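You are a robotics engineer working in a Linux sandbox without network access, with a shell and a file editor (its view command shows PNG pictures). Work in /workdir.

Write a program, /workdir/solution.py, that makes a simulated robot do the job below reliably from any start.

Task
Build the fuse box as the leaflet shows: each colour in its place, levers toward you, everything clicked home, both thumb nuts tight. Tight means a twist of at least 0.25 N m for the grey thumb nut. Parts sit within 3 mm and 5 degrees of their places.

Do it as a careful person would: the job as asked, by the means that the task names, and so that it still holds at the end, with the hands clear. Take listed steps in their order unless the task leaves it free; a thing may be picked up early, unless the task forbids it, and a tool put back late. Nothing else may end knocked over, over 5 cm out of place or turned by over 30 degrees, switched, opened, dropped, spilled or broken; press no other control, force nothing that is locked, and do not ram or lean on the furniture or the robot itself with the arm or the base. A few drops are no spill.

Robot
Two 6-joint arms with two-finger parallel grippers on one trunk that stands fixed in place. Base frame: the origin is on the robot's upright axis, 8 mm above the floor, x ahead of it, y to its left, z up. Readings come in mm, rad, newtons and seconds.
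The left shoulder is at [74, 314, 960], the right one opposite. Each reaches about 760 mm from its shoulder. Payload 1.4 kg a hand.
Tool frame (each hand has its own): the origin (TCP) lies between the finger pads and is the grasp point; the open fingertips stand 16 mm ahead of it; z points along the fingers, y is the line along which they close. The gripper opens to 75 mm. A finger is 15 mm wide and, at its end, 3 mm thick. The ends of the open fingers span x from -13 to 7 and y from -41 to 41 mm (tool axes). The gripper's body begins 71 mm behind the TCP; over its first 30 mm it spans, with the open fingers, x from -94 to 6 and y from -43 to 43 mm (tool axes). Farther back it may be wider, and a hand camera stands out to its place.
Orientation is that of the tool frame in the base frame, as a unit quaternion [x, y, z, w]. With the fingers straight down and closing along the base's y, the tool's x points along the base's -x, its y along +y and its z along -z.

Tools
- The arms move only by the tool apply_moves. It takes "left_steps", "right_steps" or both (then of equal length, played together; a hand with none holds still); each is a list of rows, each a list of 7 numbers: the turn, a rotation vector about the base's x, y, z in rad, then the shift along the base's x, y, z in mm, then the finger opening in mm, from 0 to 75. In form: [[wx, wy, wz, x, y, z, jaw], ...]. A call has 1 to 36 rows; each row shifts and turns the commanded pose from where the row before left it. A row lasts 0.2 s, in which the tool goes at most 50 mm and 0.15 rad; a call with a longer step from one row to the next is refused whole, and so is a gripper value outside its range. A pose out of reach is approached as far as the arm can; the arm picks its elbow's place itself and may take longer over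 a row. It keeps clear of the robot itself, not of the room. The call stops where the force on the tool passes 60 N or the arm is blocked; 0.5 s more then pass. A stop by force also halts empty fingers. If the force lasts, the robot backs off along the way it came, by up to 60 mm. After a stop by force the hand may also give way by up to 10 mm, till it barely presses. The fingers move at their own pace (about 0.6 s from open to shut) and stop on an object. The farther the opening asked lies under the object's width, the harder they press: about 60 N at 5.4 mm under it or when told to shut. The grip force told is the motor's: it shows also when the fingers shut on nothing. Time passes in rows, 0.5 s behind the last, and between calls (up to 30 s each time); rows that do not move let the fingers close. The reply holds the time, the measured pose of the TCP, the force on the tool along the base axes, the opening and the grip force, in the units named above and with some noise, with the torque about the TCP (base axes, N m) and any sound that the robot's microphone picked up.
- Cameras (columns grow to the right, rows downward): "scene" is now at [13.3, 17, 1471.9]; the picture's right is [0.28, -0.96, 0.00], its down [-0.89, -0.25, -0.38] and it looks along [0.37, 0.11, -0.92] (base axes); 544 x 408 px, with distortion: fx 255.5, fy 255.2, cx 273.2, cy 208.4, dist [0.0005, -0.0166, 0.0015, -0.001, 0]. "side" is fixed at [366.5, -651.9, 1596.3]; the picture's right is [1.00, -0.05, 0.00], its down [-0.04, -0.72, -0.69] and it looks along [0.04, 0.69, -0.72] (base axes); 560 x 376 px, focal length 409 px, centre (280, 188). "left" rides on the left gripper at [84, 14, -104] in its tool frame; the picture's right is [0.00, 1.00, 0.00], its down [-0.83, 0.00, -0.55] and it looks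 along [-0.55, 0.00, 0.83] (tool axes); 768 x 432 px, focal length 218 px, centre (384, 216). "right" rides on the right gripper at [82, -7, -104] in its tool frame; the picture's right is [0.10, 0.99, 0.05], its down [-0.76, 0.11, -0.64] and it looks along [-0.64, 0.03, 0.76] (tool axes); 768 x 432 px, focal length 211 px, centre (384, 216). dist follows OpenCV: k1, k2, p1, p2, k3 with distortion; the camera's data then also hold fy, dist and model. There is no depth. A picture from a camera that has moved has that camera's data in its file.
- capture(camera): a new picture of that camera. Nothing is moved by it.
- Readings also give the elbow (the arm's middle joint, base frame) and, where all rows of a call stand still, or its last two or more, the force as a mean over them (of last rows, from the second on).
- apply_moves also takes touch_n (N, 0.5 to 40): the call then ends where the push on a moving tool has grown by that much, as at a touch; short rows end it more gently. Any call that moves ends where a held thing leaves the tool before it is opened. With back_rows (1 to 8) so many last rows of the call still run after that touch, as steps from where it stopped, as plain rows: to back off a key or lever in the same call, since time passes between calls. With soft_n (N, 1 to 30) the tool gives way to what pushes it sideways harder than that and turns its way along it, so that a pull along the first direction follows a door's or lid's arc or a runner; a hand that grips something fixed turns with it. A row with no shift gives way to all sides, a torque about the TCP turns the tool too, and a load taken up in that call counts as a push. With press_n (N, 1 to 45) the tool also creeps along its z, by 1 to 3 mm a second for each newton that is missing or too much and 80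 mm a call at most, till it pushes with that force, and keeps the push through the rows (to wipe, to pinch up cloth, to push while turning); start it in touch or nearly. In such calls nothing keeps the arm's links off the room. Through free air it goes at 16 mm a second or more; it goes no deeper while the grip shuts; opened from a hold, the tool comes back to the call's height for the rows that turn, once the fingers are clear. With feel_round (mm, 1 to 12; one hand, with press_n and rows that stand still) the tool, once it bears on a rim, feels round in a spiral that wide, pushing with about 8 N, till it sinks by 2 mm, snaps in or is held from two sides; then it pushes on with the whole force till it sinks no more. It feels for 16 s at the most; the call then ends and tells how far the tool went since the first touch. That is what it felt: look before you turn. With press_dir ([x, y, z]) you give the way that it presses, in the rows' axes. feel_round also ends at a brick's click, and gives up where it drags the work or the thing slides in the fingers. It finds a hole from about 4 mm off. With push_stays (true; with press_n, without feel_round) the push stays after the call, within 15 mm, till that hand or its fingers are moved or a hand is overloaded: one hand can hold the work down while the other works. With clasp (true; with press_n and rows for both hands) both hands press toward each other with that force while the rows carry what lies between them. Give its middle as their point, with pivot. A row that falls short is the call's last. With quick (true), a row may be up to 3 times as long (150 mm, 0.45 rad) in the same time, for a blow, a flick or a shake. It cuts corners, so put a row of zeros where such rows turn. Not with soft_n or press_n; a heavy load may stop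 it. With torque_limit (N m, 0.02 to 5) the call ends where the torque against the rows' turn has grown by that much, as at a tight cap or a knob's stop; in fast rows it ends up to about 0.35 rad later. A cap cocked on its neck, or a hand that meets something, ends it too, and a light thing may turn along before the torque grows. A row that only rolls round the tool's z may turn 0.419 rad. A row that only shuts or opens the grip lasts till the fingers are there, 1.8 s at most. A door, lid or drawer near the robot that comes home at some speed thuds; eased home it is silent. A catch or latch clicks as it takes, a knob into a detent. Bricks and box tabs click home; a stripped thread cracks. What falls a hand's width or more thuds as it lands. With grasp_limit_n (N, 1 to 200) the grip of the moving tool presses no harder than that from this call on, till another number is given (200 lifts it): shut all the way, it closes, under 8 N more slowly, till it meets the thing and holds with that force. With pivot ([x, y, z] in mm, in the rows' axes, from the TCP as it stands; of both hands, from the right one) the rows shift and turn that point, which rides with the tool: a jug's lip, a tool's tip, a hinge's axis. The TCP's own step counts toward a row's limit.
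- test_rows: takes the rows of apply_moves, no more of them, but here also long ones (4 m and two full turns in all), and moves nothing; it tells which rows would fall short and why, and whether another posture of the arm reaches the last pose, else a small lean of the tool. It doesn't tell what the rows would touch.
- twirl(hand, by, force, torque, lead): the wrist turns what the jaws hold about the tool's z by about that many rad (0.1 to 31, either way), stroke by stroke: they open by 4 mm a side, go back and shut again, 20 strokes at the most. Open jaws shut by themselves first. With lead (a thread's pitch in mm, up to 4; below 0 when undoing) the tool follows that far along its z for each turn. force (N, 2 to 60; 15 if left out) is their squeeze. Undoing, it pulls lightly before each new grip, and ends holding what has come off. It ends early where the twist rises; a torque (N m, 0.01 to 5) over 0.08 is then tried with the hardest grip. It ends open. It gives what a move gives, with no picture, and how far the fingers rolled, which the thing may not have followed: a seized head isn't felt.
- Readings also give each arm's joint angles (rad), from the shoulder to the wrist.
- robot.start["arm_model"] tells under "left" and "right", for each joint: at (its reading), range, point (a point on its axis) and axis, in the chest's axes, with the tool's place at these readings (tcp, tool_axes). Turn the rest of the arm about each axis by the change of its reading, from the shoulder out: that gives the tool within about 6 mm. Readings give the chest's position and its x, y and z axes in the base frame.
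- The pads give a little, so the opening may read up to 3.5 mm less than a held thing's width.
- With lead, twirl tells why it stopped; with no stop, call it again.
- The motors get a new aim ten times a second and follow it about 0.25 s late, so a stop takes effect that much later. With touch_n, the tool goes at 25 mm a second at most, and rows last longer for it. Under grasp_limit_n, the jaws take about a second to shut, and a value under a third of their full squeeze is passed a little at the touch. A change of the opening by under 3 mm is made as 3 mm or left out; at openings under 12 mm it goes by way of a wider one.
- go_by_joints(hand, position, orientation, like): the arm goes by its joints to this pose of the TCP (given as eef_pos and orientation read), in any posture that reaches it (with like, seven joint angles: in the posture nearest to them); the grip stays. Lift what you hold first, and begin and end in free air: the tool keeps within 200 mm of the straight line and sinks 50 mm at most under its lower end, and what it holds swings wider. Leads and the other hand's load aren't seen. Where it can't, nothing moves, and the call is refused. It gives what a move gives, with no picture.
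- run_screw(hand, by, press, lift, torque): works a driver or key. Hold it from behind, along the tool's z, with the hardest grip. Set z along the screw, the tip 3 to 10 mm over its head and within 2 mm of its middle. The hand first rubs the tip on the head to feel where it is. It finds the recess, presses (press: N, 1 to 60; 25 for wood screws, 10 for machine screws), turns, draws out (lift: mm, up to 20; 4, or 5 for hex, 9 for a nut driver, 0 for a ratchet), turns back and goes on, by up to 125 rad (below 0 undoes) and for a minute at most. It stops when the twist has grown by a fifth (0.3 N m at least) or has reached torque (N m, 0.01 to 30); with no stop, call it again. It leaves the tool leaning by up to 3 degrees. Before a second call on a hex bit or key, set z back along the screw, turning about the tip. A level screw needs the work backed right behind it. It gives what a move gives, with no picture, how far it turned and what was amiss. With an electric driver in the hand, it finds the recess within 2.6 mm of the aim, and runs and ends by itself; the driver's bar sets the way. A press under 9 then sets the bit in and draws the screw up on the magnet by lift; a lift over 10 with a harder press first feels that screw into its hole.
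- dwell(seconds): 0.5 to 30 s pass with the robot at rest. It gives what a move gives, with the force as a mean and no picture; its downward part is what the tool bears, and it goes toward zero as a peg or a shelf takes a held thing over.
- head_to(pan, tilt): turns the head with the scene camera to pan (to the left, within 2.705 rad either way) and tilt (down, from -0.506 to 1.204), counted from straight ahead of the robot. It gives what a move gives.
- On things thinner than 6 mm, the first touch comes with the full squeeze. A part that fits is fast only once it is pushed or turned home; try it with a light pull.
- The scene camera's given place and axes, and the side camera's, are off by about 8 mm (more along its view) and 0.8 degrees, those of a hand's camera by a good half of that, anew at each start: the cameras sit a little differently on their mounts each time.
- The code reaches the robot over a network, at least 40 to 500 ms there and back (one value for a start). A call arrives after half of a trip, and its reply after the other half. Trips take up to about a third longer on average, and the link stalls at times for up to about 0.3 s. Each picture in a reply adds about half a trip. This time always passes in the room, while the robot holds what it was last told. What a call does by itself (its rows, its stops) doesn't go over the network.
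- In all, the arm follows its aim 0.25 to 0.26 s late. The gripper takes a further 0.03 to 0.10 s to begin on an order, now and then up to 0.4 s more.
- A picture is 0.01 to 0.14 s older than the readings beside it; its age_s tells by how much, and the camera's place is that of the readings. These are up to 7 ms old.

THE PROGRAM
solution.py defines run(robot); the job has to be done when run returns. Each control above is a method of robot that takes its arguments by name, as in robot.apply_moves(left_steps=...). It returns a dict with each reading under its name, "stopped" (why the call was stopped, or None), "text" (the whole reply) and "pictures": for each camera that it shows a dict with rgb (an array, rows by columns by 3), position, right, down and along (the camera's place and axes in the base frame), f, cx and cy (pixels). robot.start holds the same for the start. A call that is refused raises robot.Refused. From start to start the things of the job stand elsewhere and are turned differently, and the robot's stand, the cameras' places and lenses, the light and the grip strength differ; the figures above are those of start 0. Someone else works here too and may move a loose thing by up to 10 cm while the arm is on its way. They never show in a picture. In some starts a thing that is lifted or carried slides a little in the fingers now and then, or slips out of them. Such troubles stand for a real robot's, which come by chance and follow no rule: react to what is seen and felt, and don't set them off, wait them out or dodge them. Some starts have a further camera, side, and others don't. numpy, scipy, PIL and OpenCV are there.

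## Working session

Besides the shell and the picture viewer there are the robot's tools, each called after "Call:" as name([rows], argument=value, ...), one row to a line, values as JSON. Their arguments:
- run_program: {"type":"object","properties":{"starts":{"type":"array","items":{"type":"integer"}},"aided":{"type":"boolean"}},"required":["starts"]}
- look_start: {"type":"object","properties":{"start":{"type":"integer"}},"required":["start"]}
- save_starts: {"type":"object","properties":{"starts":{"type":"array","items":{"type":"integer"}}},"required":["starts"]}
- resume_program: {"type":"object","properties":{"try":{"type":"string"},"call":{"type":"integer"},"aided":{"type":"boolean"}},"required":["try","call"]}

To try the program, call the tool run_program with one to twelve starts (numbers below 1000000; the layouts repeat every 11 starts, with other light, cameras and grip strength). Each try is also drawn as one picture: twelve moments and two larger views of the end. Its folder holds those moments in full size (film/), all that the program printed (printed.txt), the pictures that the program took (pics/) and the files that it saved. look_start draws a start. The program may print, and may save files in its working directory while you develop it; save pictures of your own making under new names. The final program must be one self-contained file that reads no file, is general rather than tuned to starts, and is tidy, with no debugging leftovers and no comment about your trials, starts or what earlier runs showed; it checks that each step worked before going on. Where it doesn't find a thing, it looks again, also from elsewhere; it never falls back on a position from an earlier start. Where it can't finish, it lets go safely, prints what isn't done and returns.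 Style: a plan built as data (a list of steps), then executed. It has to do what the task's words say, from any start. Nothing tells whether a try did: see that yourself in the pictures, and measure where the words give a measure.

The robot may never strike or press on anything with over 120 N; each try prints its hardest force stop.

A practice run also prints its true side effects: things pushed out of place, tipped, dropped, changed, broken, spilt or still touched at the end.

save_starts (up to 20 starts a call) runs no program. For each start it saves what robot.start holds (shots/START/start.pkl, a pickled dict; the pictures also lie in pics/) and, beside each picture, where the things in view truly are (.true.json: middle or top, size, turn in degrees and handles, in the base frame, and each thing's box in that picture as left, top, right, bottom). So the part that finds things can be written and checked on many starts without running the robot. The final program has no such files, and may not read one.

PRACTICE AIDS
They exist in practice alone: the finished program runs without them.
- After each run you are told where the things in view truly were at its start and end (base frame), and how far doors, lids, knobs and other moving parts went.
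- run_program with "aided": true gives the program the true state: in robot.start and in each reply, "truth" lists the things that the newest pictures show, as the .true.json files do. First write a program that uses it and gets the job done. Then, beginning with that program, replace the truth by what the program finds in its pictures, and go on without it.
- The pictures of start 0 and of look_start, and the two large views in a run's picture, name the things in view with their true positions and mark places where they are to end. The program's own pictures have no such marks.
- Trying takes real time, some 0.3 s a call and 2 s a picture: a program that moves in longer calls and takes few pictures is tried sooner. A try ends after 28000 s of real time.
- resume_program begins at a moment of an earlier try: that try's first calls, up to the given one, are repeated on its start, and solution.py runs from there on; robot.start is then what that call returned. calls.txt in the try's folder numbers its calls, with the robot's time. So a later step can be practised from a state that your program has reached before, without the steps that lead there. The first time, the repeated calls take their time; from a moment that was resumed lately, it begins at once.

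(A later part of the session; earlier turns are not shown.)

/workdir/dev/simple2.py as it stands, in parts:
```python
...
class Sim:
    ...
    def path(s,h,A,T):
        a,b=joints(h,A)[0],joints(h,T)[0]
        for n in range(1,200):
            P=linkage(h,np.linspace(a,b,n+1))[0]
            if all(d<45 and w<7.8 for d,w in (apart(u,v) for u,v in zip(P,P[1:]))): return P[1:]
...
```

Call:
run_program(starts=[207,208,209,210,211,212,213])

```text
start 207: the program ran to its end; ended at 2484 s after 1375 calls; force stops 0; side effects: none; picture: runs/035_start207/film.png
truly, at the start (base frame, mm): cable grommet middle [460.0, -110.0, 749.0], turned -40.0 degrees; cable grommet middle [460.0, -175.0, 749.0], turned -36.0 degrees; brown comb busbar middle [624.0, 208.0, 750.0], turned -87.0 degrees; blue comb busbar middle [685.0, 209.0, 742.0], turned -88.0 degrees; fuse box cover middle [634.0, -35.0, 769.0], turned 101.0 degrees; green earth bar middle [457.0, -30.0, 748.0], turned 102.0 degrees; residual current switch middle [567.0, 587.0, 757.0], turned 179.0 degrees; twenty amp breaker middle [502.0, 445.0, 775.0], turned -78.0 degrees; sixteen amp breaker middle [387.0, 358.0, 775.0], turned -87.0 degrees; ten amp breaker middle [485.0, 487.0, 774.0], turned -97.0 degrees; sixteen amp breaker middle [494.0, 383.0, 775.0], turned -56.0 degrees; twenty amp breaker middle [372.0, 482.0, 775.0], turned -81.0 degrees; ten amp breaker middle [392.0, 423.0, 774.0], turned 78.0 degrees; sixteen amp breaker middle [365.0, 512.0, 775.0], turned -82.0 degrees; two amp breaker middle [359.0, 571.0, 774.0], turned 113.0 degrees; night rate contactor middle [463.0, 537.0, 773.0], turned 104.0 degrees
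truly, at the end (base frame, mm): cable grommet middle [550.0, 275.0, 756.0], turned -81.0 degrees; cable grommet middle [565.0, 191.0, 756.0], turned 100.0 degrees; brown comb busbar middle [443.0, 213.0, 794.0], turned 100.0 degrees; blue comb busbar middle [519.0, 226.0, 794.0], turned -80.0 degrees; fuse box cover middle [482.0, 221.0, 794.0], turned -80.0 degrees; green earth bar middle [422.0, 210.0, 767.0], turned 101.0 degrees; residual current switch middle [468.0, 295.0, 785.0], turned -81.0 degrees; twenty amp breaker middle [484.0, 203.0, 784.0], turned -80.0 degrees; sixteen amp breaker middle [475.0, 253.0, 784.0], turned -80.0 degrees; ten amp breaker middle [487.0, 187.0, 783.0], turned -80.0 degrees; sixteen amp breaker middle [490.0, 170.0, 784.0], turned -80.0 degrees; twenty amp breaker middle [472.0, 270.0, 784.0], turned -80.0 degrees; ten amp breaker middle [478.0, 236.0, 783.0], turned -80.0 degrees; sixteen amp breaker middle [481.0, 220.0, 784.0], turned -80.0 degrees; two amp breaker middle [492.0, 153.0, 783.0], turned -80.0 degrees; night rate contactor middle [495.0, 137.0, 783.0], turned -80.0 degrees
grommet: fitted
grommet: the grommet is not where it was
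grommet: fitted
earth bar: fitted
switch: fitted
red: fitted
blue: fitted
yellow: fitted
blue: fitted
red: fitted
yellow: fitted
blue: fitted
green: fitted
orange: fitted
brown busbar: the brown busbar is not where it was
brown busbar: the fingers shut to 11.5 mm, not 18.1 mm
brown busbar: the brown busbar is not as it seemed
brown busbar: the brown busbar is not as it seemed
brown busbar: fitted
blue busbar: the blue busbar is not where it was
blue busbar: fitted
cover: fitted
strip: fitted
nut: tightened to 0.51 N m
nut: fitted
nut: tightened to 0.53 N m
nut: fitted
The fuse box is built.

start 208: the program ran to its end; ended at 2681 s after 1522 calls; force stops 0; side effects: none; picture: runs/035_start208/film.png
truly, at the start (base frame, mm): cable grommet middle [419.0, -306.0, 756.0], turned -95.0 degrees; cable grommet middle [390.0, -174.0, 752.0], turned -150.0 degrees; brown comb busbar middle [634.0, 53.0, 757.0], turned 78.0 degrees; blue comb busbar middle [686.0, 35.0, 761.0], turned -87.0 degrees; fuse box cover middle [628.0, -257.0, 777.0], turned 93.0 degrees; green earth bar middle [440.0, -174.0, 755.0], turned -76.0 degrees; residual current switch middle [634.0, 414.0, 765.0], turned -96.0 degrees; twenty amp breaker middle [411.0, 396.0, 783.0], turned -89.0 degrees; sixteen amp breaker middle [526.0, 360.0, 783.0], turned 72.0 degrees; ten amp breaker middle [427.0, 313.0, 782.0], turned -97.0 degrees; sixteen amp breaker middle [565.0, 247.0, 783.0], turned -69.0 degrees; twenty amp breaker middle [565.0, 308.0, 783.0], turned -72.0 degrees; ten amp breaker middle [413.0, 361.0, 782.0], turned 89.0 degrees; sixteen amp breaker middle [553.0, 197.0, 783.0], turned -97.0 degrees; two amp breaker middle [428.0, 253.0, 782.0],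 turned 93.0 degrees; night rate contactor middle [446.0, 204.0, 781.0], turned -57.0 degrees
truly, at the end (base frame, mm): cable grommet middle [586.0, -16.0, 764.0], turned -86.0 degrees; cable grommet middle [582.0, 73.0, 764.0], turned -87.0 degrees; brown comb busbar middle [462.0, 21.0, 803.0], turned 93.0 degrees; blue comb busbar middle [542.0, 25.0, 803.0], turned -87.0 degrees; fuse box cover middle [503.0, 24.0, 803.0], turned -87.0 degrees; green earth bar middle [440.0, 20.0, 775.0], turned -86.0 degrees; residual current switch middle [498.0, 104.0, 794.0], turned -86.0 degrees; twenty amp breaker middle [499.0, 77.0, 793.0], turned -87.0 degrees; sixteen amp breaker middle [500.0, 59.0, 793.0], turned -87.0 degrees; ten amp breaker middle [504.0, -12.0, 792.0], turned -87.0 degrees; sixteen amp breaker middle [502.0, 24.0, 793.0], turned -87.0 degrees; twenty amp breaker middle [503.0, 6.0, 793.0], turned -87.0 degrees; ten amp breaker middle [501.0, 41.0, 792.0], turned -87.0 degrees; sixteen amp breaker middle [505.0, -30.0, 793.0], turned -87.0 degrees; two amp breaker middle [506.0, -48.0, 792.0], turned -87.0 degrees; night rate contactor middle [507.0, -66.0, 791.0], turned -86.0 degrees
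grommet: fitted
grommet: fitted
earth bar: fitted
switch: fitted
red: fitted
blue: fitted
yellow: fitted
blue: fitted
red: fitted
yellow: stopped in row 5 (left hand): the held thing left the tool
yellow: the yellow has slipped out
yellow: stopped in row 7 (left hand): the held thing left the tool
yellow: the yellow has slipped out
yellow: fitted
blue: fitted
green: fitted
orange: the orange has slid in the fingers
orange: the orange has slid in the fingers
orange: the orange is not where it was
orange: stopped in row 24 (left hand): the held thing left the tool
orange: the orange has slipped out
orange: the orange has slid in the fingers
orange: the orange has slid in the fingers
orange: the orange has slid in the fingers
orange: the orange has slid in the fingers
orange: fitted
brown busbar: fitted
blue busbar: fitted
cover: fitted
strip: fitted
nut: tightened to 0.49 N m
nut: fitted
nut: tightened to 0.56 N m
nut: fitted
The fuse box is built.

start 209: the program ran to its end; ended at 2505 s after 1382 calls; force stops 0; side effects: none; picture: runs/035_start209/film.png
truly, at the start (base frame, mm): cable grommet middle [435.0, -151.0, 750.0], turned 117.0 degrees; cable grommet middle [461.0, -268.0, 741.0], turned -26.0 degrees; brown comb busbar middle [597.0, 217.0, 753.0], turned 118.0 degrees; blue comb busbar middle [588.0, 359.0, 744.0], turned 92.0 degrees; fuse box cover middle [619.0, -77.0, 770.0], turned 101.0 degrees; green earth bar middle [427.0, -87.0, 747.0], turned 10.0 degrees; residual current switch middle [570.0, 560.0, 758.0], turned 60.0 degrees; twenty amp breaker middle [334.0, 526.0, 776.0], turned 100.0 degrees; sixteen amp breaker middle [385.0, 324.0, 776.0], turned 95.0 degrees; ten amp breaker middle [444.0, 520.0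, 776.0], turned -90.0 degrees; sixteen amp breaker middle [354.0, 379.0, 776.0], turned -81.0 degrees; twenty amp breaker middle [457.0, 445.0, 776.0], turned -77.0 degrees; ten amp breaker middle [330.0, 482.0, 776.0], turned 88.0 degrees; sixteen amp breaker middle [469.0, 375.0, 776.0], turned 102.0 degrees; two amp breaker middle [450.0, 410.0, 775.0], turned -73.0 degrees; night rate contactor middle [352.0, 430.0, 775.0], turned 106.0 degrees
truly, at the end (base frame, mm): cable grommet middle [536.0, 244.0, 757.0], turned 103.0 degrees; cable grommet middle [555.0, 159.0, 757.0], turned -78.0 degrees; brown comb busbar middle [429.0, 177.0, 796.0], turned 102.0 degrees; blue comb busbar middle [506.0, 193.0, 796.0], turned 102.0 degrees; fuse box cover middle [468.0, 186.0, 796.0], turned -78.0 degrees; green earth bar middle [407.0, 171.0, 768.0], turned 103.0 degrees; residual current switch middle [450.0, 261.0, 787.0], turned -78.0 degrees; twenty amp breaker middle [456.0, 236.0, 786.0], turned -78.0 degrees; sixteen amp breaker middle [467.0, 185.0, 786.0], turned -78.0 degrees; ten amp breaker middle [475.0, 150.0, 785.0], turned -78.0 degrees; sixteen amp breaker middle [460.0, 219.0, 786.0], turned -78.0 degrees; twenty amp breaker middle [471.0, 168.0, 786.0], turned -77.0 degrees; ten amp breaker middle [463.0, 202.0, 785.0], turned -78.0 degrees; sixteen amp breaker middle [478.0, 133.0, 786.0], turned -77.0 degrees; two amp breaker middle [482.0, 116.0, 785.0], turned -77.0 degrees; night rate contactor middle [486.0, 99.0, 784.0], turned -77.0 degrees
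grommet: fitted
grommet: fitted
earth bar: fitted
switch: fitted
red: fitted
blue: fitted
yellow: fitted
blue: fitted
red: fitted
yellow: fitted
blue: fitted
green: fitted
orange: fitted
brown busbar: the brown busbar is not where it was
brown busbar: fitted
blue busbar: the blue busbar is not where it was
blue busbar: fitted
cover: fitted
strip: fitted
nut: tightened to 0.50 N m
nut: fitted
nut: tightened to 0.55 N m
nut: fitted
The fuse box is built.

start 210: the program ran to its end; ended at 2878 s after 1524 calls; force stops 0; side effects: none; picture: runs/035_start210/film.png
truly, at the start (base frame, mm): cable grommet middle [428.0, -105.0, 751.0], turned 107.0 degrees; cable grommet middle [538.0, -176.0, 751.0], turned -116.0 degrees; brown comb busbar middle [645.0, 428.0, 736.0], turned 102.0 degrees; blue comb busbar middle [648.0, 246.0, 757.0], turned 104.0 degrees; fuse box cover middle [624.0, -45.0, 772.0], turned 97.0 degrees; green earth bar middle [417.0, 7.0, 750.0], turned -86.0 degrees; residual current switch middle [491.0, 668.0, 760.0], turned 128.0 degrees; twenty amp breaker middle [361.0, 394.0, 778.0], turned 109.0 degrees; sixteen amp breaker middle [465.0, 421.0, 778.0], turned -61.0 degrees; ten amp breaker middle [461.0, 466.0, 777.0], turned 107.0 degrees; sixteen amp breaker middle [348.0, 498.0, 778.0], turned -97.0 degrees; twenty amp breaker middle [485.0, 513.0, 778.0], turned 98.0 degrees; ten amp breaker middle [464.0, 554.0, 777.0], turned 108.0 degrees; sixteen amp breaker middle [357.0, 449.0, 778.0], turned -80.0 degrees; two amp breaker middle [345.0, 584.0, 777.0], turned 47.0 degrees; night rate contactor middle [280.0, 528.0, 749.0], turned -170.0 degrees
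truly, at the end (base frame, mm): cable grommet middle [528.0, 298.0, 759.0], turned 101.0 degrees; cable grommet middle [544.0, 210.0, 759.0], turned -81.0 degrees; brown comb busbar middle [415.0, 232.0, 798.0], turned -80.0 degrees; blue comb busbar middle [494.0, 247.0, 799.0], turned -80.0 degrees; fuse box cover middle [455.0, 241.0, 798.0], turned -80.0 degrees; green earth bar middle [393.0, 229.0, 770.0], turned -80.0 degrees; residual current switch middle [441.0, 319.0, 789.0], turned -79.0 degrees; twenty amp breaker middle [446.0, 292.0, 789.0], turned -80.0 degrees; sixteen amp breaker middle [455.0, 240.0, 788.0], turned -80.0 degrees; ten amp breaker middle [452.0, 257.0, 787.0], turned -80.0 degrees; sixteen amp breaker middle [464.0, 187.0, 788.0], turned -80.0 degrees; twenty amp breaker middle [458.0, 222.0, 788.0], turned -80.0 degrees; ten amp breaker middle [461.0, 205.0, 787.0], turned -80.0 degrees; sixteen amp breaker middle [449.0, 275.0, 788.0], turned -80.0 degrees; two amp breaker middle [467.0, 169.0, 787.0], turned -80.0 degrees; night rate contactor middle [470.0, 152.0, 786.0], turned -81.0 degrees
grommet: fitted
grommet: fitted
earth bar: fitted
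switch: fitted
red: fitted
blue: fitted
yellow: fitted
blue: fitted
red: fitted
yellow: fitted
blue: fitted
green: fitted
orange: fitted
brown busbar: the brown busbar is not where it was
brown busbar: the brown busbar is not where it was
brown busbar: the brown busbar is not where it was
brown busbar: the brown busbar is not where it was
brown busbar: the brown busbar is not where it was
brown busbar: the brown busbar is not where it was
brown busbar: the brown busbar is not where it was
brown busbar: the brown busbar is not where it was
brown busbar: the brown busbar is not as it seemed
brown busbar: fitted
blue busbar: fitted
cover: stopped in row 23 (left hand): the held thing left the tool
cover: the cover has slipped out
cover: fitted
strip: fitted
nut: tightened to 0.46 N m
nut: fitted
nut: tightened to 0.54 N m
nut: fitted
The fuse box is built.

start 211: the program ran to its end; ended at 2184 s after 1277 calls; force stops 0; side effects: none; picture: runs/035_start211/film.png
truly, at the start (base frame, mm): cable grommet middle [475.0, -156.0, 755.0], turned -104.0 degrees; cable grommet middle [452.0, -276.0, 755.0], turned -90.0 degrees; brown comb busbar middle [594.0, 171.0, 761.0], turned -77.0 degrees; blue comb busbar middle [533.0, 405.0, 749.0], turned 107.0 degrees; fuse box cover middle [614.0, -104.0, 776.0], turned 99.0 degrees; green earth bar middle [428.0, -102.0, 754.0], turned 94.0 degrees; residual current switch middle [506.0, 566.0, 764.0], turned 114.0 degrees; twenty amp breaker middle [455.0, 365.0, 782.0], turned -41.0 degrees; sixteen amp breaker middle [426.0, 493.0, 782.0], turned 113.0 degrees; ten amp breaker middle [472.0, 324.0, 781.0], turned -38.0 degrees; sixteen amp breaker middle [324.0, 453.0, 782.0], turned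 103.0 degrees; twenty amp breaker middle [314.0, 485.0, 782.0], turned -72.0 degrees; ten amp breaker middle [363.0, 296.0, 781.0], turned -59.0 degrees; sixteen amp breaker middle [448.0, 423.0, 782.0], turned 117.0 degrees; two amp breaker middle [362.0, 364.0, 781.0], turned 92.0 degrees; night rate contactor middle [335.0, 405.0, 780.0], turned 102.0 degrees
truly, at the end (base frame, mm): cable grommet middle [531.0, 206.0, 763.0], turned -77.0 degrees; cable grommet middle [550.0, 120.0, 763.0], turned -78.0 degrees; brown comb busbar middle [422.0, 137.0, 802.0], turned 103.0 degrees; blue comb busbar middle [500.0, 155.0, 802.0], turned -77.0 degrees; fuse box cover middle [462.0, 145.0, 802.0], turned -77.0 degrees; green earth bar middle [400.0, 132.0, 774.0], turned 103.0 degrees; residual current switch middle [443.0, 223.0, 793.0], turned -76.0 degrees; twenty amp breaker middle [449.0, 197.0, 792.0], turned -77.0 degrees; sixteen amp breaker middle [461.0, 145.0, 792.0], turned -78.0 degrees; ten amp breaker middle [468.0, 111.0, 791.0], turned -76.0 degrees; sixteen amp breaker middle [472.0, 93.0, 792.0], turned -77.0 degrees; twenty amp breaker middle [464.0, 128.0, 792.0], turned -77.0 degrees; ten amp breaker middle [457.0, 163.0, 791.0], turned -78.0 degrees; sixteen amp breaker middle [453.0, 180.0, 792.0], turned -77.0 degrees; two amp breaker middle [476.0, 76.0, 791.0], turned -76.0 degrees; night rate contactor middle [480.0, 58.0, 790.0], turned -77.0 degrees
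grommet: fitted
grommet: fitted
earth bar: fitted
switch: fitted
red: fitted
blue: fitted
yellow: fitted
blue: fitted
red: fitted
yellow: fitted
blue: fitted
green: fitted
orange: fitted
brown busbar: fitted
blue busbar: fitted
cover: fitted
strip: fitted
nut: tightened to 0.48 N m
nut: fitted
nut: tightened to 0.59 N m
nut: fitted
The fuse box is built.

start 212: the program ran to its end; ended at 3044 s after 1712 calls; force stops 0; side effects: none; picture: runs/035_start212/film.png
truly, at the start (base frame, mm): cable grommet middle [361.0, -408.0, 751.0], turned -108.0 degrees; cable grommet middle [482.0, -541.0, 743.0], turned 160.0 degrees; brown comb busbar middle [634.0, -120.0, 757.0], turned -100.0 degrees; blue comb busbar middle [657.0, -143.0, 746.0], turned 80.0 degrees; fuse box cover middle [555.0, -375.0, 771.0], turned 79.0 degrees; green earth bar middle [374.0, -330.0, 749.0], turned 168.0 degrees; residual current switch middle [740.0, 267.0, 760.0], turned 111.0 degrees; twenty amp breaker middle [592.0, 111.0, 777.0], turned -88.0 degrees; sixteen amp breaker middle [502.0, 209.0, 777.0], turned 97.0 degrees; ten amp breaker middle [510.0, 291.0, 776.0], turned -107.0 degrees; sixteen amp breaker middle [499.0, 175.0, 777.0], turned -86.0 degrees; twenty amp breaker middle [598.0, 161.0, 777.0], turned 68.0 degrees; ten amp breaker middle [503.0, 136.0, 776.0], turned -80.0 degrees; sixteen amp breaker middle [482.0, 60.0, 777.0], turned -112.0 degrees; two amp breaker middle [609.0, 55.0, 776.0], turned -69.0 degrees; night rate contactor middle [616.0, 221.0, 775.0], turned 98.0 degrees
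truly, at the end (base frame, mm): cable grommet middle [593.0, -63.0, 759.0], turned 82.0 degrees; cable grommet middle [581.0, -147.0, 759.0], turned -98.0 degrees; brown comb busbar middle [472.0, -88.0, 796.0], turned -98.0 degrees; blue comb busbar middle [548.0, -100.0, 796.0], turned 82.0 degrees; fuse box cover middle [511.0, -93.0, 796.0], turned -99.0 degrees; green earth bar middle [452.0, -85.0, 769.0], turned 82.0 degrees; residual current switch middle [521.0, -18.0, 787.0], turned -99.0 degrees; twenty amp breaker middle [518.0, -44.0, 787.0], turned -98.0 degrees; sixteen amp breaker middle [503.0, -144.0, 786.0], turned -99.0 degrees; ten amp breaker middle [513.0, -77.0, 786.0], turned -99.0 degrees; sixteen amp breaker middle [510.0, -94.0, 786.0], turned -99.0 degrees; twenty amp breaker middle [508.0, -111.0, 787.0], turned -99.0 degrees; ten amp breaker middle [505.0, -127.0, 786.0], turned -99.0 degrees; sixteen amp breaker middle [515.0, -60.0, 786.0], turned -98.0 degrees; two amp breaker middle [500.0, -161.0, 785.0], turned -98.0 degrees; night rate contactor middle [498.0, -177.0, 785.0], turned -98.0 degrees
grommet: fitted
grommet: fitted
earth bar: fitted
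switch: fitted
red: fitted
blue: fitted
yellow: fitted
blue: fitted
red: fitted
yellow: fitted
blue: fitted
green: the fingers do not get round the green
green: fitted
orange: fitted
brown busbar: fitted
blue busbar: the blue busbar is not as it seemed
blue busbar: the blue busbar is not as it seemed
blue busbar: fitted
cover: fitted
strip: the strip is not home
strip: fitted
nut: tightened to 0.56 N m
nut: fitted
nut: tightened to 0.49 N m
nut: fitted
The fuse box is built.

start 213: the program ran to its end; ended at 2433 s after 1469 calls; force stops 0; side effects: none; picture: runs/035_start213/film.png
truly, at the start (base frame, mm): cable grommet middle [471.0, -320.0, 762.0], turned 45.0 degrees; cable grommet middle [336.0, -155.0, 753.0], turned -12.0 degrees; brown comb busbar middle [644.0, 41.0, 767.0], turned -82.0 degrees; blue comb busbar middle [693.0, 48.0, 767.0], turned -82.0 degrees; fuse box cover middle [655.0, -222.0, 782.0], turned 104.0 degrees; green earth bar middle [483.0, -197.0, 761.0], turned 83.0 degrees; residual current switch middle [647.0, 361.0, 770.0], turned 117.0 degrees; twenty amp breaker middle [536.0, 300.0, 788.0], turned 72.0 degrees; sixteen amp breaker middle [436.0, 228.0, 788.0], turned -65.0 degrees; ten amp breaker middle [538.0, 208.0, 787.0], turned -85.0 degrees; sixteen amp breaker middle [439.0, 174.0, 788.0], turned 111.0 degrees; twenty amp breaker middle [397.0, 378.0, 788.0], turned -17.0 degrees; ten amp breaker middle [412.0, 291.0, 787.0], turned 138.0 degrees; sixteen amp breaker middle [556.0, 242.0, 788.0], turned 88.0 degrees; two amp breaker middle [508.0, 347.0, 787.0], turned -92.0 degrees; night rate contactor middle [534.0, 417.0, 762.0], turned 150.0 degrees
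truly, at the end (base frame, mm): cable grommet middle [605.0, -13.0, 769.0], turned 96.0 degrees; cable grommet middle [596.0, 73.0, 769.0], turned 96.0 degrees; brown comb busbar middle [484.0, 18.0, 807.0], turned -84.0 degrees; blue comb busbar middle [561.0, 26.0, 807.0], turned -84.0 degrees; fuse box cover middle [523.0, 23.0, 807.0], turned -84.0 degrees; green earth bar middle [462.0, 16.0, 780.0], turned 96.0 degrees; residual current switch middle [514.0, 99.0, 798.0], turned -84.0 degrees; twenty amp breaker middle [524.0, 5.0, 798.0], turned -83.0 degrees; sixteen amp breaker middle [518.0, 56.0, 797.0], turned -83.0 degrees; ten amp breaker middle [520.0, 39.0, 797.0], turned -83.0 degrees; sixteen amp breaker middle [522.0, 22.0, 797.0], turned -84.0 degrees; twenty amp breaker middle [517.0, 73.0, 798.0], turned -83.0 degrees; ten amp breaker middle [526.0, -12.0, 797.0], turned -83.0 degrees; sixteen amp breaker middle [528.0, -29.0, 797.0], turned -84.0 degrees; two amp breaker middle [529.0, -46.0, 796.0], turned -84.0 degrees; night rate contactor middle [531.0, -63.0, 796.0], turned -84.0 degrees
grommet: fitted
grommet: fitted
earth bar: fitted
switch: fitted
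red: fitted
blue: fitted
yellow: fitted
blue: fitted
red: fitted
yellow: fitted
blue: fitted
green: fitted
orange: fitted
brown busbar: fitted
blue busbar: fitted
cover: fitted
strip: fitted
nut: tightened to 0.50 N m
nut: fitted
nut: tightened to 0.50 N m
nut: fitted
The fuse box is built.
```

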